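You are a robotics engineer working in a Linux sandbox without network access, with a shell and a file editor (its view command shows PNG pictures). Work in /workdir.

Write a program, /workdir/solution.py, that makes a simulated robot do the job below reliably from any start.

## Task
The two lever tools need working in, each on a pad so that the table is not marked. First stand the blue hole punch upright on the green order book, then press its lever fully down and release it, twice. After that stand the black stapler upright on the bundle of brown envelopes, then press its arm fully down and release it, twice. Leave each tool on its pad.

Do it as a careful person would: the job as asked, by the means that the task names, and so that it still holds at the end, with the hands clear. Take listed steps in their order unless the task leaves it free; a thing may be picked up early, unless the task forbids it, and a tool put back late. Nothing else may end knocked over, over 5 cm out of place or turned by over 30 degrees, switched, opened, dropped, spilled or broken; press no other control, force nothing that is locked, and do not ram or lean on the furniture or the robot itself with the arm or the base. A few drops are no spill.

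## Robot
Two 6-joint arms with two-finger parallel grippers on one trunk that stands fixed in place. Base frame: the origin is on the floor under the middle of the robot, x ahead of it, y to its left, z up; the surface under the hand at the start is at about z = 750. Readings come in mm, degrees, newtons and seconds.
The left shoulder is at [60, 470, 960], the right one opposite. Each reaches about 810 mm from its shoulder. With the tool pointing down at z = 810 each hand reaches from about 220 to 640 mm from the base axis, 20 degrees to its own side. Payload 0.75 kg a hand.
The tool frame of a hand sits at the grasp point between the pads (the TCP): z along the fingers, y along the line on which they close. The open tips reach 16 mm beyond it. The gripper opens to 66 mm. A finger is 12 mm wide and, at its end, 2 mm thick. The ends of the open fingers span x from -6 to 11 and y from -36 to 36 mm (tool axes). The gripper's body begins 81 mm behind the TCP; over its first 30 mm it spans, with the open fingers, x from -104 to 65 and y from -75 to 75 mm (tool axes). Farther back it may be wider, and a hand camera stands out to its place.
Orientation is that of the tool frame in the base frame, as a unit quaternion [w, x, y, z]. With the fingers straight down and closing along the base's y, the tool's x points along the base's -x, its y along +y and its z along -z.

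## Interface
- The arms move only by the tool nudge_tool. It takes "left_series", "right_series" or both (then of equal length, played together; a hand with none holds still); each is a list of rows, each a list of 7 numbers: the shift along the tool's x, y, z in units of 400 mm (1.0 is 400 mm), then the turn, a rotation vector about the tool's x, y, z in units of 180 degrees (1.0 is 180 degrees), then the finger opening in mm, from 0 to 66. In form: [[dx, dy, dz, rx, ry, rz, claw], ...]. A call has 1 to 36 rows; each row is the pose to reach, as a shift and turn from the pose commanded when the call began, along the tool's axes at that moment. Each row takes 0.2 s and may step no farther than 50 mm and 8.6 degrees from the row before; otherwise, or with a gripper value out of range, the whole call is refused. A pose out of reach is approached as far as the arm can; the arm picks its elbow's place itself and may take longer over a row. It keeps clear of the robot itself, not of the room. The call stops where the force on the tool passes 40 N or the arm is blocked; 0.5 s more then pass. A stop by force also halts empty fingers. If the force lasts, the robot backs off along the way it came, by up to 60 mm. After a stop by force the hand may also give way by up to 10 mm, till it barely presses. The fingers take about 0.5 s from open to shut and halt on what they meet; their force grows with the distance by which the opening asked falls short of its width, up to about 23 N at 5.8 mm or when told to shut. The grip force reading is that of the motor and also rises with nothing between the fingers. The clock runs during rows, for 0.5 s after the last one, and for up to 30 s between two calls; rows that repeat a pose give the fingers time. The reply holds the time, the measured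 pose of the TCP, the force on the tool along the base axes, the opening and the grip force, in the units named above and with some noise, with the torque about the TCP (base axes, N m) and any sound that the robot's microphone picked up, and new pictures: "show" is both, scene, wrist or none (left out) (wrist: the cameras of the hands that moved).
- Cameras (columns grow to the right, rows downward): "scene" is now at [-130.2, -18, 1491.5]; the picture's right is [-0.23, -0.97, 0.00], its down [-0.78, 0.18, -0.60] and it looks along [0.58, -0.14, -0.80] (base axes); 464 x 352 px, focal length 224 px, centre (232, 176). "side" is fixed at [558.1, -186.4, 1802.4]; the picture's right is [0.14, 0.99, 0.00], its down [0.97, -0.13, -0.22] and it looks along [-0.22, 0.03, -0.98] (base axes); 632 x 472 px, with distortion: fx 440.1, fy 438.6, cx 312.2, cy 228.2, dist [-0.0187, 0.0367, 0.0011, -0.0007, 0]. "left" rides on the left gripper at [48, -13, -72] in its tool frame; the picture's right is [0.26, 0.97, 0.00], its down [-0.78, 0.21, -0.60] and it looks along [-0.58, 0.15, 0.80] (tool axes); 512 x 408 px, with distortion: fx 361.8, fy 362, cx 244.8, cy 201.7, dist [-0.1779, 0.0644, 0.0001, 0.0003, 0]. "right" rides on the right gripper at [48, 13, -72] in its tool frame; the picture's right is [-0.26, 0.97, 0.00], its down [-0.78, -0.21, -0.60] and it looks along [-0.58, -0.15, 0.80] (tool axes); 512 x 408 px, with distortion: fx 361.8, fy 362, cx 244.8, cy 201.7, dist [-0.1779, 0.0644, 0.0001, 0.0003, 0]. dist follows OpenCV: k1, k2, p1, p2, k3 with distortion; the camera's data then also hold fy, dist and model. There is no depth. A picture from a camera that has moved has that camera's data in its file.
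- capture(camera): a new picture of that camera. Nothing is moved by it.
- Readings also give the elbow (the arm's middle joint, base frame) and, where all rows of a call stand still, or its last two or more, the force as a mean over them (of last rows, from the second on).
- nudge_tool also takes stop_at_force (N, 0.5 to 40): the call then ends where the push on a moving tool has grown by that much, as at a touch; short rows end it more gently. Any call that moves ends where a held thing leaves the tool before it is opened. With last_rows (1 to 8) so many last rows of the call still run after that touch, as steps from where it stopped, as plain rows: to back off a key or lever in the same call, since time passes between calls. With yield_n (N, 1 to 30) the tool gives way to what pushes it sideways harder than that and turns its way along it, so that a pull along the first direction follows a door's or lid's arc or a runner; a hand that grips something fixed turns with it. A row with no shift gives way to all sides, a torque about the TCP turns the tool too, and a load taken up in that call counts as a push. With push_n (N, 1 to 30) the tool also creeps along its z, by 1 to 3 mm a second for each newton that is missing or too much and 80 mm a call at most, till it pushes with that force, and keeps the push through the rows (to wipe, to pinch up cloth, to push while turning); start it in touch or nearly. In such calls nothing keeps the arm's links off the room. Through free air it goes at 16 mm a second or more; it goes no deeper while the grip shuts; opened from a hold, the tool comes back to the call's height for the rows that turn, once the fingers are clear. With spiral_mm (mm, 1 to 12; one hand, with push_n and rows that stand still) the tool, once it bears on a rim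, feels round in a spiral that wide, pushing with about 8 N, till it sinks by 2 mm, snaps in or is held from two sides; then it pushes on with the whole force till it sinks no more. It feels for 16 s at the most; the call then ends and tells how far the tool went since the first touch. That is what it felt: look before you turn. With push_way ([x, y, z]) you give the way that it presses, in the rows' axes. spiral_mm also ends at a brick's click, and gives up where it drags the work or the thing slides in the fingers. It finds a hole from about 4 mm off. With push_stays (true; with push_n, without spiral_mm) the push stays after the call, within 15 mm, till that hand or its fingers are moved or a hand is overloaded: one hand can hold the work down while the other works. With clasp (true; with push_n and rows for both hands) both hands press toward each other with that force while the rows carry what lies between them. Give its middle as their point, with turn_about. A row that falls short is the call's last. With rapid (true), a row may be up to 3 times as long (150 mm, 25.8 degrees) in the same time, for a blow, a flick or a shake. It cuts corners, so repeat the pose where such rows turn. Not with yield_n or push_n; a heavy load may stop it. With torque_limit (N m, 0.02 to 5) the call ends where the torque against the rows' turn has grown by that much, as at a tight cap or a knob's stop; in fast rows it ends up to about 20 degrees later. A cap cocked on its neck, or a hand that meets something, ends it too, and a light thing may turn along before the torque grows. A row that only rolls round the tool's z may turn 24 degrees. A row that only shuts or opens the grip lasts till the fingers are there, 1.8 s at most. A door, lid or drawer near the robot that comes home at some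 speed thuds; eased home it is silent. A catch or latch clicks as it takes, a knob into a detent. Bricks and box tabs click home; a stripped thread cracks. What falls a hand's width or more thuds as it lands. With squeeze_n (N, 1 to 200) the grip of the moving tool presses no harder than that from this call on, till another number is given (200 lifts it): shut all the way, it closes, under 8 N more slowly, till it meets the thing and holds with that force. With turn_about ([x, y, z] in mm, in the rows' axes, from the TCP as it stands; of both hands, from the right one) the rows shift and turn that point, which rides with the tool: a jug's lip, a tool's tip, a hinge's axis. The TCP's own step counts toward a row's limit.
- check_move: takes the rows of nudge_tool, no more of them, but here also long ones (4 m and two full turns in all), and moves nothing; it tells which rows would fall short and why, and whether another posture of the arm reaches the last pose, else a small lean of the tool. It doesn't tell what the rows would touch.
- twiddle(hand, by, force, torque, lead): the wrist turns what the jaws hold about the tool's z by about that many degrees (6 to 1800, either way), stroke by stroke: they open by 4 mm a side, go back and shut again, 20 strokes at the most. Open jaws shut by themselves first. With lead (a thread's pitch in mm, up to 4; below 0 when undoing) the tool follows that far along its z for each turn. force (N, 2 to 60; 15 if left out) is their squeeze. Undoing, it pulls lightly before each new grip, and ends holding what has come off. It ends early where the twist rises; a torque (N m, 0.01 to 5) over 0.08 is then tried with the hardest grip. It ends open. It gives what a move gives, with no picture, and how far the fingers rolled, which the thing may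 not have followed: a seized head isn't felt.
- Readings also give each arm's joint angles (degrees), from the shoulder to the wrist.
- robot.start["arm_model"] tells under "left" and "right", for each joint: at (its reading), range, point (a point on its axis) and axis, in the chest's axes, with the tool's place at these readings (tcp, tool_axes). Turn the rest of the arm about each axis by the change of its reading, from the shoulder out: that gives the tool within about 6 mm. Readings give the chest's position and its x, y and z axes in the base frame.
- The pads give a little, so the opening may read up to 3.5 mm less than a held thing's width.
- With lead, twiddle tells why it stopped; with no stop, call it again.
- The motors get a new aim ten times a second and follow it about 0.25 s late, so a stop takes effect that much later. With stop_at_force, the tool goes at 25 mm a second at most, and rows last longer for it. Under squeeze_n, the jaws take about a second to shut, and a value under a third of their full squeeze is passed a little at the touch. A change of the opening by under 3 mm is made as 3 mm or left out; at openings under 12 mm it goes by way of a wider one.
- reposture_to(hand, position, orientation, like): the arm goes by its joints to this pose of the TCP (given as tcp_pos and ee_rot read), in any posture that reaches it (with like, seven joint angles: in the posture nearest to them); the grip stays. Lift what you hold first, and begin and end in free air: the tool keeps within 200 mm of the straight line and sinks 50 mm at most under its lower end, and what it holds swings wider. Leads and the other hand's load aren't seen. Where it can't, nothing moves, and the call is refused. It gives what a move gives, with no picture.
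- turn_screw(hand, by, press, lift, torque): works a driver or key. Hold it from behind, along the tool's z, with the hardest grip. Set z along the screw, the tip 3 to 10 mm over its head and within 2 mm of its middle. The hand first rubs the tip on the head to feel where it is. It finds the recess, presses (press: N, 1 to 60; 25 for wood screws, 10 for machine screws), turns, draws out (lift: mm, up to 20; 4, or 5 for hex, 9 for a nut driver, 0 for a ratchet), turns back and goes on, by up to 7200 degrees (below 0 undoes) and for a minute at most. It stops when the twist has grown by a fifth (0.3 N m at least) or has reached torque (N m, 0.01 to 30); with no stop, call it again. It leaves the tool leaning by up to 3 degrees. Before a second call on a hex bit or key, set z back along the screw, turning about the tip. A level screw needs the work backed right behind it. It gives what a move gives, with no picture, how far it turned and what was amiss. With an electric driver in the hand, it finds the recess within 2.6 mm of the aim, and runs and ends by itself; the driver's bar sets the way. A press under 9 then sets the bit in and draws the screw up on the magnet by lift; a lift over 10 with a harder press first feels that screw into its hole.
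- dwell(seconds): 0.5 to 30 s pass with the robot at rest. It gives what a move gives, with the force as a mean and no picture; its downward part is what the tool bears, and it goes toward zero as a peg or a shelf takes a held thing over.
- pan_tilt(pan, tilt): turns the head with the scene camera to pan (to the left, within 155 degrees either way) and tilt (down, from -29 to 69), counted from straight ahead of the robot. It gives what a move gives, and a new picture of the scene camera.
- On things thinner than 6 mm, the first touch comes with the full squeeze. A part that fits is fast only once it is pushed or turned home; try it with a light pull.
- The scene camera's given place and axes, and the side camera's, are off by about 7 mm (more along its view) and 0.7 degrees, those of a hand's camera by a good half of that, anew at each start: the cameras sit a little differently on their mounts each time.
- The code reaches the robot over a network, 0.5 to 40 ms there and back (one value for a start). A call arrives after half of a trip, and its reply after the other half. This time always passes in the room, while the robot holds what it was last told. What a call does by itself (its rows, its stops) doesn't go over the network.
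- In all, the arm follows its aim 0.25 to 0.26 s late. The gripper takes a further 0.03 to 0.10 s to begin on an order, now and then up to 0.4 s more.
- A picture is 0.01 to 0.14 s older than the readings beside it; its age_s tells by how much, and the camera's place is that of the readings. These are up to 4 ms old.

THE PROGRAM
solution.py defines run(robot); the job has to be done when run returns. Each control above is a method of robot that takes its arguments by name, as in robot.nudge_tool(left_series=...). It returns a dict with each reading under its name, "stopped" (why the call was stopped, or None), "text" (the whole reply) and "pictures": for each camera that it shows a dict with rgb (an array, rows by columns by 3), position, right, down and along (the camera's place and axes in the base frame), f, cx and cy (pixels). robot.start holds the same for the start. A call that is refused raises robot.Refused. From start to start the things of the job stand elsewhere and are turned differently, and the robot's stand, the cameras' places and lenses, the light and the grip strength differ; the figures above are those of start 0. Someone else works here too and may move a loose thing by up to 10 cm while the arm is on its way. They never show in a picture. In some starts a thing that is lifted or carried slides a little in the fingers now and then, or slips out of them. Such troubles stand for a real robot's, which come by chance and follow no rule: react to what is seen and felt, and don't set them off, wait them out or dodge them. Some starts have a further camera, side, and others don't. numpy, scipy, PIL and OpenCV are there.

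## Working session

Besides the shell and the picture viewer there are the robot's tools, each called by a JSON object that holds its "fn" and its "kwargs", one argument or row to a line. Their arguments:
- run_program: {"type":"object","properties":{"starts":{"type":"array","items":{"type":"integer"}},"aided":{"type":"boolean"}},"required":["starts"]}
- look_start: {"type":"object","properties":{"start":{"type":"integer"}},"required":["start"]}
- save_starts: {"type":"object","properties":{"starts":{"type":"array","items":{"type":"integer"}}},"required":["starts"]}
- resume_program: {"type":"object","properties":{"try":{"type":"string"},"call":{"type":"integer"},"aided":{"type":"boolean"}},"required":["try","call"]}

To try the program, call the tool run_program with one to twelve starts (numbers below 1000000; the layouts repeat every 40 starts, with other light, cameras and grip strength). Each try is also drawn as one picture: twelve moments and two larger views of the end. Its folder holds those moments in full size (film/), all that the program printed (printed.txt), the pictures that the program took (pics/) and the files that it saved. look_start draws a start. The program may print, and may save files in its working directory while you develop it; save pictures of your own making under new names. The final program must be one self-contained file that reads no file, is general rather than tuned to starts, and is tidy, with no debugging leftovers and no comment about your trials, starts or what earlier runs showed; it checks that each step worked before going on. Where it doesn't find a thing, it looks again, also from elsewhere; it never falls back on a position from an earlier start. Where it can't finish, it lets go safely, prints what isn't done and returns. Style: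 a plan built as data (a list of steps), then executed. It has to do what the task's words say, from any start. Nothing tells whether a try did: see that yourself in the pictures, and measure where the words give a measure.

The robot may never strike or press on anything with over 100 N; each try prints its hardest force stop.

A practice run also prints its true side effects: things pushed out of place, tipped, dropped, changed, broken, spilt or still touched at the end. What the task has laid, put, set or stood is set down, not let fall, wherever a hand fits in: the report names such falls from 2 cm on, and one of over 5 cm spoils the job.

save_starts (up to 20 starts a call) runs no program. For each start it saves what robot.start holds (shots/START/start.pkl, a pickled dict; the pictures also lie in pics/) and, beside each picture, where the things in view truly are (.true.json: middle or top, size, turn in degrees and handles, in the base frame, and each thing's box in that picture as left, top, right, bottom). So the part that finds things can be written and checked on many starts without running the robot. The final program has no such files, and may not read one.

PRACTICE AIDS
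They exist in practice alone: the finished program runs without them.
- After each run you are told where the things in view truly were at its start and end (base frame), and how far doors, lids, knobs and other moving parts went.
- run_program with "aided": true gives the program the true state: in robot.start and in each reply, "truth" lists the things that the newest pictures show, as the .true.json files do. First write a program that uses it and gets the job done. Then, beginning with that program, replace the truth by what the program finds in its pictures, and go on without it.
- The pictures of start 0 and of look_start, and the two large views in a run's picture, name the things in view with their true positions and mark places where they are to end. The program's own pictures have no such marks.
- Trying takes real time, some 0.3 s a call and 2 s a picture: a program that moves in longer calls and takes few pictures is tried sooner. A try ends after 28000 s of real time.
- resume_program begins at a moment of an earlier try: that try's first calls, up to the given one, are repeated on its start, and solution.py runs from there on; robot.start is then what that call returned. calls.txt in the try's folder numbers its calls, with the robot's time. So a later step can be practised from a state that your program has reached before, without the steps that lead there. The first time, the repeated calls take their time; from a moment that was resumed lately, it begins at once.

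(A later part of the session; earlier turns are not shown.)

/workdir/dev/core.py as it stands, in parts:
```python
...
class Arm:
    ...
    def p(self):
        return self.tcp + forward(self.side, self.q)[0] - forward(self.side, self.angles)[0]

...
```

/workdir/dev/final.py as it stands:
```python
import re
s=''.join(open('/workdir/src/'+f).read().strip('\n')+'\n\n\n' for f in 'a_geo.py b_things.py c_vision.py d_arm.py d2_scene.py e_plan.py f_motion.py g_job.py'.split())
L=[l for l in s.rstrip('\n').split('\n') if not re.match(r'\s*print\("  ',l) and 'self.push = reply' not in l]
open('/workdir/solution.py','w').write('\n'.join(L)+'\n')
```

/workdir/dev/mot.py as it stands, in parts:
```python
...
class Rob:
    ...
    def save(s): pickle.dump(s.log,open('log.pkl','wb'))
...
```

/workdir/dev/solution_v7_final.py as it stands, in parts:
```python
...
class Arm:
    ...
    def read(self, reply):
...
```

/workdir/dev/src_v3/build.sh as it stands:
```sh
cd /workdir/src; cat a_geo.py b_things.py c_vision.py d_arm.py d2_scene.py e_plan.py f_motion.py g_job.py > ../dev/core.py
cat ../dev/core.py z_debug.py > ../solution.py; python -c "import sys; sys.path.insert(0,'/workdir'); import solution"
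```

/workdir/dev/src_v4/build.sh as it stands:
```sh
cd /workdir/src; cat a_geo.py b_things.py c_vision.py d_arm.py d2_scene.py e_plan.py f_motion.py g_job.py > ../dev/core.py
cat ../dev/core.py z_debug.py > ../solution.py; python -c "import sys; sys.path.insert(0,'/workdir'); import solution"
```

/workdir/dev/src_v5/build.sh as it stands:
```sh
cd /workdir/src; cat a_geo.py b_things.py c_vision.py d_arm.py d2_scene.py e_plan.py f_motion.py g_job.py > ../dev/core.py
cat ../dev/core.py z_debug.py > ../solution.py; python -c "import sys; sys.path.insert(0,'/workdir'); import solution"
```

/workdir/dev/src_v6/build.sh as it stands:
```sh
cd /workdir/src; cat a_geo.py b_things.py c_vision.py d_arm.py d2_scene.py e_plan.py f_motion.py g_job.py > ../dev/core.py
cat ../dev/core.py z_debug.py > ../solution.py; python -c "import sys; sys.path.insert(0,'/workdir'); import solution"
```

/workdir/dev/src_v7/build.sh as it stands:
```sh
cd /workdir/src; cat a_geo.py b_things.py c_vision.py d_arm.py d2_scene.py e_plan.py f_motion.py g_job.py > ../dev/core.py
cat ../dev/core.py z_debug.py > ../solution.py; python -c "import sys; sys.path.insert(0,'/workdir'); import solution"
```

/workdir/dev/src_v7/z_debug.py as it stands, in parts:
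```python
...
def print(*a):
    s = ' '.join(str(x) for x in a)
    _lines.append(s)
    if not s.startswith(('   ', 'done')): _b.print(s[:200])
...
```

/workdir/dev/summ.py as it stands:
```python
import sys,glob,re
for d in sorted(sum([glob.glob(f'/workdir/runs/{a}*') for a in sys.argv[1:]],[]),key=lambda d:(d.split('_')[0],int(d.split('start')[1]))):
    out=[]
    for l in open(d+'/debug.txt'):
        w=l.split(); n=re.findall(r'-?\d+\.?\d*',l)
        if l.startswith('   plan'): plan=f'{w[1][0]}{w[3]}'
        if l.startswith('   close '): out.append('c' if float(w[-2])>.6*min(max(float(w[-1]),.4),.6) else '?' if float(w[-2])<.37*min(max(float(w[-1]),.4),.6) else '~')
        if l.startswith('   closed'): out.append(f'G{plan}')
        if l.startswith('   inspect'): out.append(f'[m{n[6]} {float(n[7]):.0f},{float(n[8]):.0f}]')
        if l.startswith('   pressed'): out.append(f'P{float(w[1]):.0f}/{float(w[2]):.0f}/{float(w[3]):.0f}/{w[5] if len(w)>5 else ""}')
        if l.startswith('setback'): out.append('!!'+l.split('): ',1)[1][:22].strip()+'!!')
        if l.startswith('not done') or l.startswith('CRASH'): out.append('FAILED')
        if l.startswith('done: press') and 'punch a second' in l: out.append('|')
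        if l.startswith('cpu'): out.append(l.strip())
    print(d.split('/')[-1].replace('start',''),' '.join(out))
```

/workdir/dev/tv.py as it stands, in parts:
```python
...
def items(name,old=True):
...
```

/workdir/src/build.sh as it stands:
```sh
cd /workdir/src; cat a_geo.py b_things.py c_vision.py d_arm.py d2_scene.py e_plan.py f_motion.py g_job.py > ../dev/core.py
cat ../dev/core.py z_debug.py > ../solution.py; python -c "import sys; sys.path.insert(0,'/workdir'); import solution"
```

View /tmp/m.png

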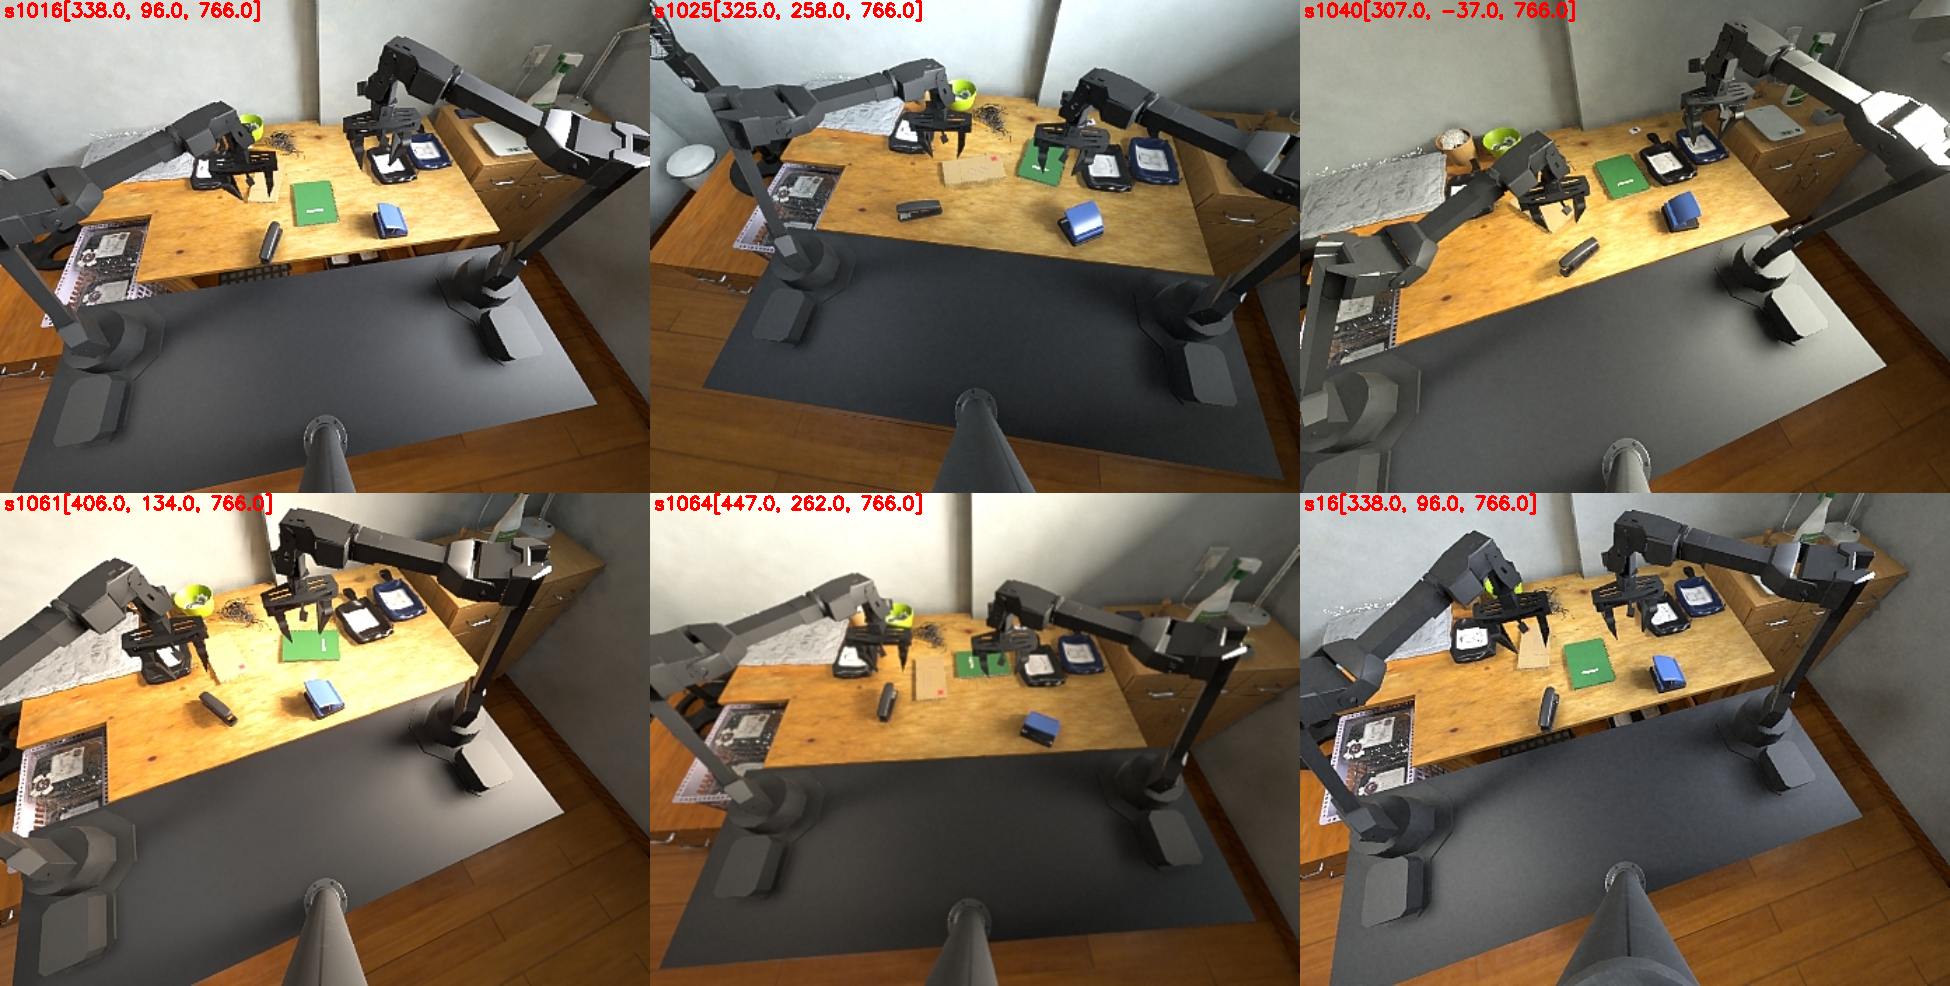

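```bash
cd /workdir && sh src/build.sh && awk 'length>120' src/[a-g]*.py | grep -v 'print("  '
```

```text
(no output)
```

{"fn": "run_program", "kwargs": {
  "starts": [2095,1115,1060,1097,1061,1109],
  "aided": true
}}

```text
start 2095: the program ran to its end; ended at 266 s after 219 calls; force stops 0; side effects: none; picture: runs/041_start2095/film.png
truly, at the start (base frame, mm): hole punch middle [349.0, -215.0, 769.0], turned 26.0 degrees; order book middle [610.0, -171.0, 756.0], turned -7.0 degrees; hole punch lever middle [354.0, -224.0, 808.0], turned to -0.0 degrees (shut 0.0, open 16.0); stapler middle [259.0, 155.0, 766.0], turned -83.0 degrees; bundle of envelopes middle [449.0, 131.0, 757.0], turned -5.0 degrees; stapler arm middle [259.0, 154.0, 791.0], turned to -0.0 degrees (shut 0.0, open 9.0); wave pouch middle [622.0, -431.0, 759.0], its own corners [[505.0, -360.0, 762.0], [509.0, -506.0, 766.0], [552.0, -527.0, 762.0], [806.0, -418.0, 762.0]], 96% lying open
truly, at the end (base frame, mm): hole punch middle [620.0, -172.0, 782.0], turned -98.0 degrees; order book middle [611.0, -170.0, 756.0], turned -7.0 degrees; hole punch lever middle [610.0, -170.0, 821.0], turned to -0.0 degrees (shut 0.0, open 16.0); stapler middle [452.0, 131.0, 780.0], turned -4.0 degrees; bundle of envelopes middle [450.0, 130.0, 757.0], turned -5.0 degrees; stapler arm middle [453.0, 131.0, 805.0], turned to -0.0 degrees (shut 0.0, open 9.0)
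truly, parts that move: hole punch lever turns from 0 (shut) to 16 (open) degrees: -0 at the start, -0 to 16 on the way, -0 at the end; stapler arm turns from 0 (shut) to 9 (open) degrees: -0 at the start, -0 to 9 on the way, -0 at the end

start 1115: the program ran to its end; ended at 258 s after 215 calls; force stops 0; side effects: none; picture: runs/041_start1115/film.png
truly, at the start (base frame, mm): hole punch middle [306.0, -298.0, 769.0], turned 24.0 degrees; order book middle [603.0, -152.0, 756.0], turned 55.0 degrees; hole punch lever middle [310.0, -308.0, 808.0], turned to -0.0 degrees (shut 0.0, open 16.0); stapler middle [301.0, 312.0, 766.0], turned 114.0 degrees; bundle of envelopes middle [542.0, 143.0, 757.0], turned -174.0 degrees; stapler arm middle [300.0, 313.0, 791.0], turned to -0.0 degrees (shut 0.0, open 9.0); wave pouch middle [622.0, -380.0, 759.0], its own corners [[505.0, -310.0, 762.0], [509.0, -456.0, 766.0], [552.0, -477.0, 762.0], [806.0, -367.0, 762.0]], 96% lying open
truly, at the end (base frame, mm): hole punch middle [602.0, -144.0, 782.0], turned -43.0 degrees; order book middle [604.0, -151.0, 756.0], turned 55.0 degrees; hole punch lever middle [595.0, -152.0, 821.0], turned to -0.0 degrees (shut 0.0, open 16.0); stapler middle [539.0, 140.0, 780.0], turned -174.0 degrees; bundle of envelopes middle [541.0, 143.0, 757.0], turned -175.0 degrees; stapler arm middle [538.0, 140.0, 805.0], turned to -0.0 degrees (shut 0.0, open 9.0)
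truly, parts that move: hole punch lever turns from 0 (shut) to 16 (open) degrees: -0 at the start, -0 to 16 on the way, -0 at the end; stapler arm turns from 0 (shut) to 9 (open) degrees: -0 at the start, -0 to 9 on the way, -0 at the end

start 1060: the program ran to its end; ended at 265 s after 214 calls; force stops 0; side effects: none; picture: runs/041_start1060/film.png
truly, at the start (base frame, mm): hole punch middle [315.0, -343.0, 769.0], turned 62.0 degrees; order book middle [620.0, -271.0, 756.0], turned -97.0 degrees; hole punch lever middle [324.0, -348.0, 808.0], turned to -0.0 degrees (shut 0.0, open 16.0); stapler middle [316.0, 202.0, 766.0], turned 114.0 degrees; bundle of envelopes middle [557.0, 26.0, 757.0], turned 146.0 degrees; stapler arm middle [315.0, 203.0, 791.0], turned to -0.0 degrees (shut 0.0, open 9.0)
truly, at the end (base frame, mm): hole punch middle [613.0, -265.0, 782.0], turned -100.0 degrees; order book middle [621.0, -271.0, 756.0], turned -97.0 degrees; hole punch lever middle [603.0, -263.0, 821.0], turned to -0.0 degrees (shut 0.0, open 16.0); stapler middle [556.0, 27.0, 780.0], turned 146.0 degrees; bundle of envelopes middle [557.0, 26.0, 757.0], turned 146.0 degrees; stapler arm middle [555.0, 28.0, 805.0], turned to -0.0 degrees (shut 0.0, open 9.0)
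truly, parts that move: hole punch lever turns from 0 (shut) to 16 (open) degrees: -0 at the start, -0 to 16 on the way, -0 at the end; stapler arm turns from 0 (shut) to 9 (open) degrees: -0 at the start, -0 to 9 on the way, -0 at the end

start 1097: the program ran to its end; ended at 241 s after 203 calls; force stops 0; side effects: none; picture: runs/041_start1097/film.png
truly, at the start (base frame, mm): hole punch middle [455.0, 151.0, 769.0], turned 97.0 degrees; order book middle [660.0, 332.0, 756.0], turned 150.0 degrees; hole punch lever middle [466.0, 153.0, 808.0], turned to -0.0 degrees (shut 0.0, open 16.0); stapler middle [246.0, 387.0, 766.0], turned 169.0 degrees; bundle of envelopes middle [406.0, 496.0, 757.0], turned 54.0 degrees; stapler arm middle [245.0, 387.0, 791.0], turned to -0.0 degrees (shut 0.0, open 9.0); owl pouch middle [315.0, 687.0, 759.0], its own corners [[180.0, 665.0, 759.0], [278.0, 558.0, 769.0], [318.0, 564.0, 750.0], [446.0, 814.0, 762.0]], 97% lying open; toothbrush middle [534.0, 611.0, 758.0], turned 115.0 degrees; tag cord middle [557.0, 618.0, 751.0]; tag cord middle [587.0, 492.0, 753.0]; tag cord middle [587.0, 475.0, 751.0]; tag cord middle [590.0, 573.0, 758.0]; tag cord middle [596.0, 533.0, 752.0]; tag cord middle [600.0, 505.0, 754.0]; tag cord middle [602.0, 505.0, 752.0]; tag cord middle [604.0, 522.0, 755.0]
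truly, at the end (base frame, mm): hole punch middle [671.0, 338.0, 782.0], turned 152.0 degrees; order book middle [662.0, 332.0, 756.0], turned 150.0 degrees; hole punch lever middle [675.0, 347.0, 821.0], turned to -0.0 degrees (shut 0.0, open 16.0); stapler middle [404.0, 491.0, 780.0], turned -126.0 degrees; bundle of envelopes middle [406.0, 496.0, 757.0], turned 54.0 degrees; stapler arm middle [403.0, 490.0, 805.0], turned to -0.0 degrees (shut 0.0, open 9.0); owl pouch middle [315.0, 687.0, 759.0], its own corners [[180.0, 665.0, 759.0], [278.0, 558.0, 769.0], [318.0, 564.0, 750.0], [446.0, 814.0, 762.0]], 97% lying open; toothbrush middle [534.0, 611.0, 758.0], turned 115.0 degrees; tag cord middle [587.0, 492.0, 753.0]; tag cord middle [587.0, 475.0, 751.0]; tag cord middle [557.0, 618.0, 751.0]; tag cord middle [590.0, 573.0, 758.0]; tag cord middle [600.0, 505.0, 754.0]; tag cord middle [596.0, 533.0, 752.0]; tag cord middle [602.0, 505.0, 752.0]; tag cord middle [604.0, 522.0, 755.0]
truly, parts that move: hole punch lever turns from 0 (shut) to 16 (open) degrees: -0 at the start, -0 to 16 on the way, -0 at the end; stapler arm turns from 0 (shut) to 9 (open) degrees: -0 at the start, -0 to 9 on the way, -0 at the end

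start 1061: the program ran to its end; ended at 275 s after 228 calls; force stops 0; side effects: none; picture: runs/041_start1061/film.png
truly, at the start (base frame, mm): hole punch middle [319.0, -198.0, 769.0], turned -173.0 degrees; order book middle [571.0, -242.0, 756.0], turned 161.0 degrees; hole punch lever middle [318.0, -188.0, 808.0], turned to -0.0 degrees (shut 0.0, open 16.0); stapler middle [406.0, 134.0, 766.0], turned 29.0 degrees; bundle of envelopes middle [633.0, 72.0, 757.0], turned -171.0 degrees; stapler arm middle [407.0, 135.0, 791.0], turned to -0.0 degrees (shut 0.0, open 9.0)
truly, at the end (base frame, mm): hole punch middle [563.0, -238.0, 782.0], turned -109.0 degrees; order book middle [572.0, -242.0, 756.0], turned 161.0 degrees; hole punch lever middle [553.0, -235.0, 821.0], turned to -0.0 degrees (shut 0.0, open 16.0); stapler middle [623.0, 65.0, 780.0], turned -5.0 degrees; bundle of envelopes middle [636.0, 70.0, 757.0], turned -170.0 degrees; stapler arm middle [625.0, 65.0, 805.0], turned to -0.0 degrees (shut 0.0, open 9.0)
truly, parts that move: hole punch lever turns from 0 (shut) to 16 (open) degrees: -0 at the start, -0 to 16 on the way, -0 at the end; stapler arm turns from 0 (shut) to 9 (open) degrees: -0 at the start, -0 to 9 on the way, -0 at the end

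start 1109: the program ran to its end; ended at 269 s after 220 calls; force stops 0; side effects: none; picture: runs/041_start1109/film.png
truly, at the start (base frame, mm): hole punch middle [341.0, -265.0, 769.0], turned -43.0 degrees; order book middle [530.0, -218.0, 756.0], turned -10.0 degrees; hole punch lever middle [334.0, -273.0, 808.0], turned to -0.0 degrees (shut 0.0, open 16.0); stapler middle [388.0, 112.0, 766.0], turned 60.0 degrees; bundle of envelopes middle [626.0, 83.0, 757.0], turned -56.0 degrees; stapler arm middle [389.0, 113.0, 791.0], turned to -0.0 degrees (shut 0.0, open 9.0); wave pouch middle [672.0, -431.0, 759.0], its own corners [[555.0, -360.0, 762.0], [559.0, -506.0, 766.0], [602.0, -527.0, 762.0], [856.0, -418.0, 762.0]], 96% lying open
truly, at the end (base frame, mm): hole punch middle [532.0, -217.0, 782.0], turned -99.0 degrees; order book middle [531.0, -218.0, 756.0], turned -10.0 degrees; hole punch lever middle [521.0, -215.0, 821.0], turned to -0.0 degrees (shut 0.0, open 16.0); stapler middle [623.0, 80.0, 780.0], turned 124.0 degrees; bundle of envelopes middle [626.0, 83.0, 757.0], turned -56.0 degrees; stapler arm middle [622.0, 81.0, 805.0], turned to -0.0 degrees (shut 0.0, open 9.0)
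truly, parts that move: hole punch lever turns from 0 (shut) to 16 (open) degrees: -0 at the start, -0 to 16 on the way, -0 at the end; stapler arm turns from 0 (shut) to 9 (open) degrees: -0 at the start, -0 to 9 on the way, -0 at the end
```

```bash
cd /workdir/dev && python summ.py 041; python final.py && cd .. && diff solution.py dev/solution_v7_final.py; md5sum solution.py; awk 'length>120' solution.py | wc -l; cp solution.py dev/solution_v8_final.py; rm -rf dev/src_v8; cp -r src dev/src_v8; python - <<'E'
import ast,re
s=open('/workdir/solution.py').read(); t=ast.parse(s)
names=set()
for n in ast.walk(t):
    if isinstance(n,(ast.FunctionDef,ast.ClassDef)): names.add(n.name)
    if isinstance(n,ast.Name) and isinstance(n.ctx,ast.Store): names.add(n.id)
    if isinstance(n,ast.Attribute) and isinstance(n.ctx,ast.Store): names.add(n.attr)
print('used once:',[n for n in names if len(re.findall(r'\b%s\b'%n,s))<2])
E
grep -n "np.median\|[^.]median(" solution.py
```

```text
041_1060 c Gr33 [m10 -8,6] P19/-17/19/30 P20/-17/19/30 | c Gl55 [m34 1,1] P15/-11/13/17 P16/-11/13/20 cpu 27
041_1061 ~ Gr44 [m16 -6,2] P20/-21/20/30 P20/-21/19/30 | ? ? Gl32 [m20 -13,-4] P16/-11/12/20 P16/-11/13/22 cpu 32
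041_1097 ~ ~ Gl33 [m11 8,5] P19/-14/19/26 P19/-14/18/26 | c Gl90 [m33 -3,-1] P5/-11/14/25 P13/-11/14/27 cpu 32
041_1109 c Gr24 [m20 -1,2] P20/-18/20/30 P20/-18/20/29 | ? ? Gl40 [m33 2,-2] P14/-10/12/12 P15/-10/13/14 cpu 27
041_1115 c Gr24 [m13 -3,4] P18/-14/19/28 P18/-14/19/26 | c c Gl65 [m31 -2,-5] P15/-11/13/24 P14/-11/13/20 cpu 28
041_2095 ? ? Gr17 [m14 8,-3] P19/-16/19/25 P18/-15/19/25 | c Gl90 [m33 1,3] P14/-13/14/22 P15/-14/14/24 cpu 31
87,90d86
< def median(values):
<     return float(np.median(values)) if len(values) else 0.0
< 
< 
289,290c285,286
<     def balanced(self):
<         """The colours without the camera's cast, which shows in the greys and the table's wood; and where wood is."""
---
>     def classify(self, close_up):
>         """Colours are judged against the table's wood and the greys in view, which takes out exposure and cast."""
293,294c289,290
<         warm, tint = np.log(r / b), np.log(g / np.sqrt(r * b))
<         wood = (warm > 0.35) & (g < 1.08 * r) & (g > b) & (r > 70)
---
>         warm, light = np.log(r / b), np.log(r + g + b)
>         wood = (warm > 0.35) & (r > g) & (g > b) & (r > 70)
297,306c293,296
<         wood_warm, wood_tint = median(warm[wood]), median(tint[wood])
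<         grey = (np.abs(warm - wood_warm + 0.8) < 0.35) & (np.abs(tint - wood_tint + 0.135) < 0.12)
<         too_warm = min(max(median(warm[grey]), wood_warm - 0.92), wood_warm - 0.62)
<         too_green = median([median(tint[grey]) - 0.01, wood_tint - 0.145, 0])
<         return r * math.exp(-too_warm / 2), g * math.exp(-too_green), b * math.exp(too_warm / 2), wood
< 
<     def classify(self, close_up):
<         """Colours are judged against the table's wood, which takes out the exposure."""
<         r, g, b, wood = self.balanced()
<         warm, light, raw_green = np.log(r / b), np.log(r + g + b), self.rgb[..., 1]
---
>         wood_warm = float(np.median(warm[wood]))
>         greys = warm[(np.abs(warm - wood_warm + 0.8) < 0.35) & (g < 1.2 * r)]
>         cast = float(np.clip(np.median(greys) if len(greys) else 0, wood_warm - 0.92, wood_warm - 0.62))
>         r, b, warm = r * math.exp(-cast / 2), b * math.exp(cast / 2), warm - cast
308,309c298,299
<         yellow /= max(median(yellow[wood]), 20)
<         light -= median(light[wood])
---
>         yellow /= max(float(np.median(yellow[wood])), 20)
>         light -= float(np.median(light[wood]))
317,318c307,308
<         exposed = ramp(light, -0.9, -0.5) * ramp(raw_green, 260, 248)
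<         self.wood = np.maximum(ramp(warm, 0.2, 0.35) * ramp(light, -1.0, -0.7) * (1 - green), ramp(raw_green, 230, 242))
---
>         exposed = ramp(light, -0.9, -0.5) * ramp(g, 268, 256)
>         self.wood = np.maximum(ramp(warm, 0.2, 0.35) * ramp(light, -1.0, -0.7) * (1 - green), ramp(g, 238, 250))
321c311
<         self.red = ramp(np.log(r * b / g ** 2) - median(np.log(r * b / g ** 2)[wood]), 0.2, 0.45)
---
>         self.red = ramp(np.log(r * b / g ** 2) - float(np.median(np.log(r * b / g ** 2)[wood])), 0.2, 0.45)
f477a2d623253cb47dbe52357ab496e2  solution.py
0
used once: []
87:def median(values):
88:    return float(np.median(values)) if len(values) else 0.0
297:        wood_warm, wood_tint = median(warm[wood]), median(tint[wood])
299:        too_warm = min(max(median(warm[grey]), wood_warm - 0.92), wood_warm - 0.62)
300:        too_green = median([median(tint[grey]) - 0.01, wood_tint - 0.145, 0])
308:        yellow /= max(median(yellow[wood]), 20)
309:        light -= median(light[wood])
321:        self.red = ramp(np.log(r * b / g ** 2) - median(np.log(r * b / g ** 2)[wood]), 0.2, 0.45)
457:        match *= np.median(values(view.blue, thing.blue_top)[clear]) if clear.sum() > 2 else 0.7
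1123:            if self.miss[2] < min(np.median(free), 1) + 1.7:
```

```bash
cd /workdir && sed -i 's/match \*= np.median(values/match *= median(values/' src/c_vision.py && sed -i 's/min(np.median(free), 1)/min(median(free), 1)/' src/f_motion.py && sh src/build.sh && cd dev && python final.py && cd .. && diff solution.py dev/solution_v8_final.py; cp solution.py dev/solution_v8_final.py; rm -rf dev/src_v8; cp -r src dev/src_v8; python -c "import solution; print(len(solution.PLAN))"; md5sum solution.py
```

```text
457c457
<         match *= median(values(view.blue, thing.blue_top)[clear]) if clear.sum() > 2 else 0.7
---
>         match *= np.median(values(view.blue, thing.blue_top)[clear]) if clear.sum() > 2 else 0.7
1123c1123
<             if self.miss[2] < min(median(free), 1) + 1.7:
---
>             if self.miss[2] < min(np.median(free), 1) + 1.7:
8
4cf210240209225fc016aac3bbd2b53a  solution.py
```

{"fn": "run_program", "kwargs": {
  "starts": [2110,2112,2114,2116,2117,2120,2123,2127,2131,2134,2135,2137]
}}

```text
start 2110: the program ran to its end; ended at 249 s after 206 calls; force stops 0; side effects: none; picture: runs/042_start2110/film.png
truly, at the start (base frame, mm): hole punch middle [324.0, -166.0, 769.0], turned -164.0 degrees; order book middle [608.0, -151.0, 756.0], turned 14.0 degrees; hole punch lever middle [321.0, -156.0, 808.0], turned to -0.0 degrees (shut 0.0, open 16.0); stapler middle [361.0, 218.0, 766.0], turned 47.0 degrees; bundle of envelopes middle [559.0, 142.0, 757.0], turned 6.0 degrees; stapler arm middle [362.0, 219.0, 791.0], turned to -0.0 degrees (shut 0.0, open 9.0); wave pouch middle [622.0, -381.0, 759.0], its own corners [[505.0, -310.0, 762.0], [509.0, -456.0, 766.0], [552.0, -477.0, 762.0], [806.0, -368.0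, 762.0]], 96% lying open
truly, at the end (base frame, mm): hole punch middle [610.0, -153.0, 782.0], turned -78.0 degrees; order book middle [609.0, -151.0, 756.0], turned 14.0 degrees; hole punch lever middle [600.0, -155.0, 821.0], turned to -0.0 degrees (shut 0.0, open 16.0); stapler middle [560.0, 141.0, 780.0], turned 7.0 degrees; bundle of envelopes middle [560.0, 141.0, 757.0], turned 6.0 degrees; stapler arm middle [562.0, 141.0, 805.0], turned to -0.0 degrees (shut 0.0, open 9.0)
truly, parts that move: hole punch lever turns from 0 (shut) to 16 (open) degrees: -0 at the start, -0 to 16 on the way, -0 at the end; stapler arm turns from 0 (shut) to 9 (open) degrees: -0 at the start, -0 to 9 on the way, -0 at the end
done: find the tools and the pads
done: stand the hole punch on the order book
done: press the hole punch a first time
done: press the hole punch a second time
done: stand the stapler on the envelopes
done: press the stapler a first time
done: press the stapler a second time
done: see that each tool is left on its pad

start 2112: the program ran to its end; ended at 263 s after 220 calls; force stops 0; side effects: none; picture: runs/042_start2112/film.png
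truly, at the start (base frame, mm): hole punch middle [269.0, -97.0, 769.0], turned 101.0 degrees; order book middle [593.0, -65.0, 756.0], turned 176.0 degrees; hole punch lever middle [279.0, -95.0, 808.0], turned to -0.0 degrees (shut 0.0, open 16.0); stapler middle [268.0, 150.0, 766.0], turned 114.0 degrees; bundle of envelopes middle [586.0, 170.0, 757.0], turned -6.0 degrees; stapler arm middle [267.0, 151.0, 791.0], turned to -0.0 degrees (shut 0.0, open 9.0)
truly, at the end (base frame, mm): hole punch middle [587.0, -70.0, 782.0], turned -5.0 degrees; order book middle [594.0, -64.0, 756.0], turned 176.0 degrees; hole punch lever middle [586.0, -80.0, 821.0], turned to -0.0 degrees (shut 0.0, open 16.0); stapler middle [590.0, 173.0, 780.0], turned 174.0 degrees; bundle of envelopes middle [583.0, 172.0, 757.0], turned -6.0 degrees; stapler arm middle [588.0, 173.0, 805.0], turned to -0.0 degrees (shut 0.0, open 9.0)
truly, parts that move: hole punch lever turns from 0 (shut) to 16 (open) degrees: -0 at the start, -0 to 16 on the way, -0 at the end; stapler arm turns from 0 (shut) to 9 (open) degrees: -0 at the start, -0 to 9 on the way, -0 at the end
done: find the tools and the pads
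done: stand the hole punch on the order book
done: press the hole punch a first time
done: press the hole punch a second time
done: stand the stapler on the envelopes
done: press the stapler a first time
done: press the stapler a second time
done: see that each tool is left on its pad

start 2114: the program ran to its end; ended at 272 s after 227 calls; force stops 0; side effects: none; picture: runs/042_start2114/film.png
truly, at the start (base frame, mm): hole punch middle [357.0, -366.0, 769.0], turned -55.0 degrees; order book middle [560.0, -228.0, 756.0], turned 86.0 degrees; hole punch lever middle [348.0, -372.0, 808.0], turned to -0.0 degrees (shut 0.0, open 16.0); stapler middle [400.0, -25.0, 766.0], turned 131.0 degrees; bundle of envelopes middle [583.0, 27.0, 757.0], turned -70.0 degrees; stapler arm middle [399.0, -24.0, 791.0], turned to -0.0 degrees (shut 0.0, open 9.0); wave pouch middle [622.0, -481.0, 759.0], its own corners [[505.0, -410.0, 762.0], [509.0, -556.0, 766.0], [552.0, -577.0, 762.0], [806.0, -468.0, 762.0]], 96% lying open
truly, at the end (base frame, mm): hole punch middle [540.0, -222.0, 782.0], turned -89.0 degrees; order book middle [561.0, -228.0, 756.0], turned 85.0 degrees; hole punch lever middle [529.0, -222.0, 821.0], turned to -0.0 degrees (shut 0.0, open 16.0); stapler middle [585.0, 33.0, 780.0], turned 125.0 degrees; bundle of envelopes middle [582.0, 27.0, 757.0], turned -70.0 degrees; stapler arm middle [584.0, 34.0, 805.0], turned to -0.0 degrees (shut 0.0, open 9.0)
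truly, parts that move: hole punch lever turns from 0 (shut) to 16 (open) degrees: -0 at the start, -0 to 16 on the way, -0 at the end; stapler arm turns from 0 (shut) to 9 (open) degrees: -0 at the start, -0 to 9 on the way, -0 at the end
done: find the tools and the pads
done: stand the hole punch on the order book
done: press the hole punch a first time
done: press the hole punch a second time
done: stand the stapler on the envelopes
done: press the stapler a first time
done: press the stapler a second time
done: see that each tool is left on its pad

start 2116: the program ran to its end; ended at 244 s after 205 calls; force stops 0; side effects: none; picture: runs/042_start2116/film.png
truly, at the start (base frame, mm): hole punch middle [389.0, -141.0, 769.0], turned -133.0 degrees; order book middle [583.0, -113.0, 756.0], turned 0.0 degrees; hole punch lever middle [381.0, -134.0, 808.0], turned to -0.0 degrees (shut 0.0, open 16.0); stapler middle [411.0, 123.0, 766.0], turned 142.0 degrees; bundle of envelopes middle [622.0, 178.0, 757.0], turned -15.0 degrees; stapler arm middle [410.0, 124.0, 791.0], turned to -0.0 degrees (shut 0.0, open 9.0)
truly, at the end (base frame, mm): hole punch middle [586.0, -113.0, 782.0], turned -90.0 degrees; order book middle [584.0, -112.0, 756.0], turned 0.0 degrees; hole punch lever middle [576.0, -113.0, 821.0], turned to -0.0 degrees (shut 0.0, open 16.0); stapler middle [606.0, 177.0, 780.0], turned 158.0 degrees; bundle of envelopes middle [622.0, 178.0, 757.0], turned -15.0 degrees; stapler arm middle [605.0, 177.0, 805.0], turned to -0.0 degrees (shut 0.0, open 9.0)
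truly, parts that move: hole punch lever turns from 0 (shut) to 16 (open) degrees: -0 at the start, -0 to 16 on the way, -0 at the end; stapler arm turns from 0 (shut) to 9 (open) degrees: -0 at the start, -0 to 9 on the way, -0 at the end
done: find the tools and the pads
done: stand the hole punch on the order book
done: press the hole punch a first time
done: press the hole punch a second time
done: stand the stapler on the envelopes
done: press the stapler a first time
done: press the stapler a second time
done: see that each tool is left on its pad

start 2117: the program ran to its end; ended at 319 s after 249 calls; force stops 0; side effects: none; picture: runs/042_start2117/film.png
truly, at the start (base frame, mm): hole punch middle [277.0, -184.0, 769.0], turned -163.0 degrees; order book middle [608.0, -254.0, 756.0], turned 104.0 degrees; hole punch lever middle [274.0, -174.0, 808.0], turned to -0.0 degrees (shut 0.0, open 16.0); stapler middle [373.0, -15.0, 766.0], turned 161.0 degrees; bundle of envelopes middle [590.0, 29.0, 757.0], turned -109.0 degrees; stapler arm middle [372.0, -15.0, 791.0], turned to -0.0 degrees (shut 0.0, open 9.0)
truly, at the end (base frame, mm): hole punch middle [609.0, -261.0, 782.0], turned -90.0 degrees; order book middle [609.0, -254.0, 756.0], turned 104.0 degrees; hole punch lever middle [599.0, -261.0, 821.0], turned to -0.0 degrees (shut 0.0, open 16.0); stapler middle [597.0, 28.0, 780.0], turned 55.0 degrees; bundle of envelopes middle [592.0, 30.0, 757.0], turned -109.0 degrees; stapler arm middle [598.0, 29.0, 805.0], turned to -0.0 degrees (shut 0.0, open 9.0)
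truly, parts that move: hole punch lever turns from 0 (shut) to 16 (open) degrees: -0 at the start, -0 to 16 on the way, -0 at the end; stapler arm turns from 0 (shut) to 9 (open) degrees: -0 at the start, -0 to 9 on the way, -0 at the end
done: find the tools and the pads
done: stand the hole punch on the order book
done: press the hole punch a first time
done: press the hole punch a second time
done: stand the stapler on the envelopes
done: press the stapler a first time
done: press the stapler a second time
done: see that each tool is left on its pad

start 2120: the program ran to its end; ended at 251 s after 211 calls; force stops 0; side effects: none; picture: runs/042_start2120/film.png
truly, at the start (base frame, mm): hole punch middle [350.0, -402.0, 769.0], turned -7.0 degrees; order book middle [615.0, -286.0, 756.0], turned 92.0 degrees; hole punch lever middle [349.0, -412.0, 808.0], turned to -0.0 degrees (shut 0.0, open 16.0); stapler middle [307.0, -37.0, 766.0], turned -62.0 degrees; bundle of envelopes middle [558.0, 37.0, 757.0], turned -147.0 degrees; stapler arm middle [308.0, -38.0, 791.0], turned to -0.0 degrees (shut 0.0, open 9.0); wave pouch middle [622.0, -480.0, 759.0], its own corners [[505.0, -410.0, 762.0], [509.0, -556.0, 766.0], [552.0, -577.0, 762.0], [806.0, -467.0, 762.0]], 96% lying open; owl pouch middle [677.0, -664.0, 759.0], its own corners [[564.0, -582.0, 762.0], [559.0, -728.0, 766.0], [599.0, -753.0, 761.0], [864.0, -669.0, 762.0]], 98% lying open
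truly, at the end (base frame, mm): hole punch middle [613.0, -280.0, 782.0], turned -88.0 degrees; order book middle [616.0, -285.0, 756.0], turned 92.0 degrees; hole punch lever middle [603.0, -280.0, 821.0], turned to -0.0 degrees (shut 0.0, open 16.0); stapler middle [552.0, 37.0, 780.0], turned -131.0 degrees; bundle of envelopes middle [557.0, 37.0, 757.0], turned -147.0 degrees; stapler arm middle [551.0, 36.0, 805.0], turned to -0.0 degrees (shut 0.0, open 9.0)
truly, parts that move: hole punch lever turns from 0 (shut) to 16 (open) degrees: -0 at the start, -0 to 16 on the way, -0 at the end; stapler arm turns from 0 (shut) to 9 (open) degrees: -0 at the start, -0 to 9 on the way, -0 at the end
done: find the tools and the pads
done: stand the hole punch on the order book
done: press the hole punch a first time
done: press the hole punch a second time
done: stand the stapler on the envelopes
done: press the stapler a first time
done: press the stapler a second time
done: see that each tool is left on its pad

start 2123: the program ran to its end; ended at 265 s after 218 calls; force stops 0; side effects: none; picture: runs/042_start2123/film.png
truly, at the start (base frame, mm): hole punch middle [473.0, -166.0, 769.0], turned -14.0 degrees; order book middle [676.0, -178.0, 756.0], turned -81.0 degrees; hole punch lever middle [470.0, -176.0, 808.0], turned to -0.0 degrees (shut 0.0, open 16.0); stapler middle [430.0, 253.0, 766.0], turned 152.0 degrees; bundle of envelopes middle [558.0, 78.0, 757.0], turned -24.0 degrees; stapler arm middle [429.0, 254.0, 791.0], turned to -0.0 degrees (shut 0.0, open 9.0)
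truly, at the end (base frame, mm): hole punch middle [677.0, -179.0, 782.0], turned -80.0 degrees; order book middle [677.0, -177.0, 756.0], turned -81.0 degrees; hole punch lever middle [667.0, -181.0, 821.0], turned to -0.0 degrees (shut 0.0, open 16.0); stapler middle [553.0, 73.0, 780.0], turned 156.0 degrees; bundle of envelopes middle [558.0, 77.0, 757.0], turned -24.0 degrees; stapler arm middle [551.0, 73.0, 805.0], turned to -0.0 degrees (shut 0.0, open 9.0)
truly, parts that move: hole punch lever turns from 0 (shut) to 16 (open) degrees: -0 at the start, -0 to 16 on the way, -0 at the end; stapler arm turns from 0 (shut) to 9 (open) degrees: -0 at the start, -0 to 9 on the way, -0 at the end
done: find the tools and the pads
done: stand the hole punch on the order book
done: press the hole punch a first time
done: press the hole punch a second time
done: stand the stapler on the envelopes
done: press the stapler a first time
done: press the stapler a second time
done: see that each tool is left on its pad

start 2127: the program ran to its end; ended at 267 s after 220 calls; force stops 0; side effects: none; picture: runs/042_start2127/film.png
truly, at the start (base frame, mm): hole punch middle [322.0, -226.0, 769.0], turned 112.0 degrees; order book middle [605.0, -211.0, 756.0], turned 164.0 degrees; hole punch lever middle [332.0, -222.0, 808.0], turned to -0.0 degrees (shut 0.0, open 16.0); stapler middle [396.0, 159.0, 766.0], turned -114.0 degrees; bundle of envelopes middle [583.0, 82.0, 757.0], turned -96.0 degrees; stapler arm middle [395.0, 158.0, 791.0], turned to -0.0 degrees (shut 0.0, open 9.0); wave pouch middle [622.0, -431.0, 759.0], its own corners [[505.0, -360.0, 762.0], [509.0, -506.0, 766.0], [552.0, -527.0, 762.0], [806.0, -418.0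, 762.0]], 96% lying open; owl pouch middle [708.0, 313.0, 759.0], its own corners [[598.0, 392.0, 759.0], [591.0, 248.0, 769.0], [624.0, 224.0, 750.0], [891.0, 310.0, 762.0]], 97% lying open
truly, at the end (base frame, mm): hole punch middle [597.0, -206.0, 782.0], turned -107.0 degrees; order book middle [606.0, -210.0, 756.0], turned 164.0 degrees; hole punch lever middle [587.0, -203.0, 821.0], turned to -0.0 degrees (shut 0.0, open 16.0); stapler middle [585.0, 78.0, 780.0], turned -81.0 degrees; bundle of envelopes middle [585.0, 81.0, 757.0], turned -96.0 degrees; stapler arm middle [586.0, 76.0, 805.0], turned to -0.0 degrees (shut 0.0, open 9.0)
truly, parts that move: hole punch lever turns from 0 (shut) to 16 (open) degrees: -0 at the start, -0 to 16 on the way, -0 at the end; stapler arm turns from 0 (shut) to 9 (open) degrees: -0 at the start, -0 to 9 on the way, -0 at the end
done: find the tools and the pads
done: stand the hole punch on the order book
done: press the hole punch a first time
done: press the hole punch a second time
done: stand the stapler on the envelopes
done: press the stapler a first time
done: press the stapler a second time
done: see that each tool is left on its pad

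start 2131: the program ran to its end; ended at 264 s after 224 calls; force stops 0; side effects: none; picture: runs/042_start2131/film.png
truly, at the start (base frame, mm): hole punch middle [383.0, -268.0, 769.0], turned 15.0 degrees; order book middle [624.0, -93.0, 756.0], turned 149.0 degrees; hole punch lever middle [386.0, -278.0, 808.0], turned to -0.0 degrees (shut 0.0, open 16.0); stapler middle [399.0, 136.0, 766.0], turned -51.0 degrees; bundle of envelopes middle [620.0, 183.0, 757.0], turned -172.0 degrees; stapler arm middle [400.0, 135.0, 791.0], turned to -0.0 degrees (shut 0.0, open 9.0)
truly, at the end (base frame, mm): hole punch middle [624.0, -88.0, 782.0], turned -30.0 degrees; order book middle [625.0, -92.0, 756.0], turned 149.0 degrees; hole punch lever middle [619.0, -97.0, 821.0], turned to -0.0 degrees (shut 0.0, open 16.0); stapler middle [613.0, 181.0, 780.0], turned -7.0 degrees; bundle of envelopes middle [622.0, 182.0, 757.0], turned -172.0 degrees; stapler arm middle [615.0, 181.0, 805.0], turned to -0.0 degrees (shut 0.0, open 9.0)
truly, parts that move: hole punch lever turns from 0 (shut) to 16 (open) degrees: -0 at the start, -0 to 16 on the way, -0 at the end; stapler arm turns from 0 (shut) to 9 (open) degrees: -0 at the start, -0 to 9 on the way, -0 at the end
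done: find the tools and the pads
done: stand the hole punch on the order book
done: press the hole punch a first time
done: press the hole punch a second time
done: stand the stapler on the envelopes
done: press the stapler a first time
done: press the stapler a second time
done: see that each tool is left on its pad

start 2134: the program ran to its end; ended at 245 s after 201 calls; force stops 0; side effects: none; picture: runs/042_start2134/film.png
truly, at the start (base frame, mm): hole punch middle [292.0, -263.0, 769.0], turned -93.0 degrees; order book middle [483.0, -171.0, 756.0], turned 177.0 degrees; hole punch lever middle [282.0, -262.0, 808.0], turned to -0.0 degrees (shut 0.0, open 16.0); stapler middle [324.0, 316.0, 766.0], turned 87.0 degrees; bundle of envelopes middle [501.0, 104.0, 757.0], turned 67.0 degrees; stapler arm middle [324.0, 317.0, 791.0], turned to -0.0 degrees (shut 0.0, open 9.0); owl pouch middle [708.0, 363.0, 759.0], its own corners [[597.0, 442.0, 759.0], [591.0, 298.0, 769.0], [624.0, 274.0, 750.0], [891.0, 360.0, 762.0]], 97% lying open; tag cord middle [751.0, 20.0, 751.0]; tag cord middle [763.0, 33.0, 753.0]
truly, at the end (base frame, mm): hole punch middle [484.0, -170.0, 782.0], turned -95.0 degrees; order book middle [484.0, -170.0, 756.0], turned 177.0 degrees; hole punch lever middle [473.0, -169.0, 821.0], turned to -0.0 degrees (shut 0.0, open 16.0); stapler middle [498.0, 102.0, 780.0], turned 75.0 degrees; bundle of envelopes middle [502.0, 103.0, 757.0], turned 67.0 degrees; stapler arm middle [498.0, 103.0, 805.0], turned to -0.0 degrees (shut 0.0, open 9.0)
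truly, parts that move: hole punch lever turns from 0 (shut) to 16 (open) degrees: -0 at the start, -0 to 16 on the way, -0 at the end; stapler arm turns from 0 (shut) to 9 (open) degrees: -0 at the start, -0 to 9 on the way, -0 at the end
done: find the tools and the pads
done: stand the hole punch on the order book
done: press the hole punch a first time
done: press the hole punch a second time
done: stand the stapler on the envelopes
done: press the stapler a first time
done: press the stapler a second time
done: see that each tool is left on its pad

start 2135: the program ran to its end; ended at 282 s after 233 calls; force stops 0; side effects: none; picture: runs/042_start2135/film.png
truly, at the start (base frame, mm): hole punch middle [349.0, -215.0, 769.0], turned 26.0 degrees; order book middle [610.0, -171.0, 756.0], turned -7.0 degrees; hole punch lever middle [354.0, -224.0, 808.0], turned to -0.0 degrees (shut 0.0, open 16.0); stapler middle [259.0, 155.0, 766.0], turned -83.0 degrees; bundle of envelopes middle [449.0, 131.0, 757.0], turned -5.0 degrees; stapler arm middle [259.0, 154.0, 791.0], turned to -0.0 degrees (shut 0.0, open 9.0); wave pouch middle [622.0, -430.0, 759.0], its own corners [[505.0, -360.0, 762.0], [509.0, -506.0, 766.0], [552.0, -527.0, 762.0], [806.0, -417.0, 762.0]], 96% lying open
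truly, at the end (base frame, mm): hole punch middle [618.0, -172.0, 782.0], turned -98.0 degrees; order book middle [611.0, -170.0, 756.0], turned -7.0 degrees; hole punch lever middle [608.0, -171.0, 821.0], turned to -0.0 degrees (shut 0.0, open 16.0); stapler middle [453.0, 129.0, 780.0], turned -4.0 degrees; bundle of envelopes middle [450.0, 130.0, 757.0], turned -5.0 degrees; stapler arm middle [455.0, 128.0, 805.0], turned to -0.0 degrees (shut 0.0, open 9.0)
truly, parts that move: hole punch lever turns from 0 (shut) to 16 (open) degrees: -0 at the start, -0 to 16 on the way, -0 at the end; stapler arm turns from 0 (shut) to 9 (open) degrees: -0 at the start, -0 to 9 on the way, -0 at the end
done: find the tools and the pads
done: stand the hole punch on the order book
done: press the hole punch a first time
done: press the hole punch a second time
done: stand the stapler on the envelopes
done: press the stapler a first time
done: press the stapler a second time
done: see that each tool is left on its pad

start 2137: the program ran to its end; ended at 229 s after 188 calls; force stops 0; side effects: none; picture: runs/042_start2137/film.png
truly, at the start (base frame, mm): hole punch middle [455.0, 151.0, 769.0], turned 97.0 degrees; order book middle [660.0, 332.0, 756.0], turned 150.0 degrees; hole punch lever middle [466.0, 153.0, 808.0], turned to -0.0 degrees (shut 0.0, open 16.0); stapler middle [246.0, 387.0, 766.0], turned 169.0 degrees; bundle of envelopes middle [406.0, 496.0, 757.0], turned 54.0 degrees; stapler arm middle [245.0, 387.0, 791.0], turned to -0.0 degrees (shut 0.0, open 9.0); owl pouch middle [315.0, 687.0, 759.0], its own corners [[180.0, 665.0, 759.0], [278.0, 558.0, 769.0], [318.0, 564.0, 750.0], [446.0, 814.0, 762.0]],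 97% lying open; toothbrush middle [534.0, 611.0, 758.0], turned 115.0 degrees; tag cord middle [557.0, 618.0, 751.0]; tag cord middle [587.0, 492.0, 753.0]; tag cord middle [587.0, 475.0, 751.0]; tag cord middle [590.0, 573.0, 758.0]; tag cord middle [600.0, 505.0, 754.0]; tag cord middle [602.0, 505.0, 752.0]; tag cord middle [604.0, 522.0, 755.0]
truly, at the end (base frame, mm): hole punch middle [671.0, 333.0, 782.0], turned 151.0 degrees; order book middle [662.0, 332.0, 756.0], turned 150.0 degrees; hole punch lever middle [676.0, 342.0, 821.0], turned to -0.0 degrees (shut 0.0, open 16.0); stapler middle [403.0, 493.0, 780.0], turned -127.0 degrees; bundle of envelopes middle [406.0, 496.0, 757.0], turned 54.0 degrees; stapler arm middle [403.0, 492.0, 805.0], turned to -0.0 degrees (shut 0.0, open 9.0); owl pouch middle [315.0, 687.0, 759.0], its own corners [[180.0, 665.0, 759.0], [278.0, 558.0, 769.0], [318.0, 564.0, 750.0], [446.0, 814.0, 762.0]], 97% lying open; toothbrush middle [534.0, 611.0, 758.0], turned 115.0 degrees; tag cord middle [587.0, 492.0, 753.0]; tag cord middle [587.0, 475.0, 751.0]; tag cord middle [557.0, 618.0, 751.0]; tag cord middle [590.0, 573.0, 758.0]; tag cord middle [602.0, 505.0, 752.0]
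truly, parts that move: hole punch lever turns from 0 (shut) to 16 (open) degrees: -0 at the start, -0 to 16 on the way, -0 at the end; stapler arm turns from 0 (shut) to 9 (open) degrees: -0 at the start, -0 to 9 on the way, -0 at the end
done: find the tools and the pads
done: stand the hole punch on the order book
done: press the hole punch a first time
done: press the hole punch a second time
done: stand the stapler on the envelopes
done: press the stapler a first time
done: press the stapler a second time
done: see that each tool is left on its pad
```

```bash
cd /workdir && python - <<'E'
import numpy as np
D={2110:((610,-153,-78),(609,-151,14),(560,141,7),(560,141,6)),
2112:((587,-70,-5),(594,-64,176),(590,173,174),(583,172,-6)),
2114:((540,-222,-89),(561,-228,85),(585,33,125),(582,27,-70)),
2116:((586,-113,-90),(584,-112,0),(606,177,158),(622,178,-15)),
2117:((609,-261,-90),(609,-254,104),(597,28,55),(592,30,-109)),
2120:((613,-280,-88),(616,-285,92),(552,37,-131),(557,37,-147)),
2123:((677,-179,-80),(677,-177,-81),(553,73,156),(558,77,-24)),
2127:((597,-206,-107),(606,-210,164),(585,78,-81),(585,81,-96)),
2131:((624,-88,-30),(625,-92,149),(613,181,-7),(622,182,-172)),
2134:((484,-170,-95),(484,-170,177),(498,102,75),(502,103,67)),
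2135:((618,-172,-98),(611,-170,-7),(453,129,-4),(450,130,-5)),
2137:((671,333,151),(662,332,150),(403,493,-127),(406,496,54))}
def R(a): a=np.radians(a); return np.array([[np.cos(a),-np.sin(a)],[np.sin(a),np.cos(a)]])
def m(t,ts,p,ps):
    c=np.array([[x,y] for x in(-1,1) for y in(-1,1)])*np.array(ts)/2@R(t[2]).T+t[:2]
    return round((np.array(ps)/2-np.abs((c-p[:2])@R(p[2])).max(0)).min())
for s,(a,b,c,d) in D.items(): print(s,m(a,(115,105),b,(150,210)),m(c,(150,38),d,(221,111)))
E
head -5 runs/042_start2110/calls.txt | cut -c1-200; grep -c thud runs/042_start*/calls.txt; ls runs/042_start2110/film; python - <<'E'
from PIL import Image, ImageDraw
import glob
ds=sorted(glob.glob('/workdir/runs/042_*'))
W=Image.new('RGB',(4*480,3*340))
for i,d in enumerate(ds):
    f=sorted(glob.glob(d+'/pics/*scene.png'))[-1]
    im=Image.open(f).convert('RGB'); im=im.crop((70,90,390,317)).resize((480,340),Image.LANCZOS); ImageDraw.Draw(im).text((4,4),d[-4:],fill=(255,0,0)); W.paste(im,((i%4)*480,(i//4)*340))
W.save('/tmp/m.png')
E
```

```text
2110 20 35
2112 10 29
2114 8 13
2116 20 19
2117 0 11
2120 12 14
2123 15 31
2127 12 17
2131 14 17
2134 21 23
2135 14 32
2137 9 31
1 2.4 s reposture_to
2 3.6 s reposture_to
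3 5.7 s reposture_to
4 6.8 s reposture_to
5 8.0 s pan_tilt
runs/042_start2110/calls.txt:0
runs/042_start2112/calls.txt:0
runs/042_start2114/calls.txt:0
runs/042_start2116/calls.txt:0
runs/042_start2117/calls.txt:0
runs/042_start2120/calls.txt:0
runs/042_start2123/calls.txt:0
runs/042_start2127/calls.txt:0
runs/042_start2131/calls.txt:0
runs/042_start2134/calls.txt:0
runs/042_start2135/calls.txt:0
runs/042_start2137/calls.txt:0
00_0s.png
01_20s.png
02_39s.png
03_59s.png
04_77s.png
05_93s.png
06_112s.png
07_132s.png
08_157s.png
09_190s.png
10_226s.png
11_249s.png
```

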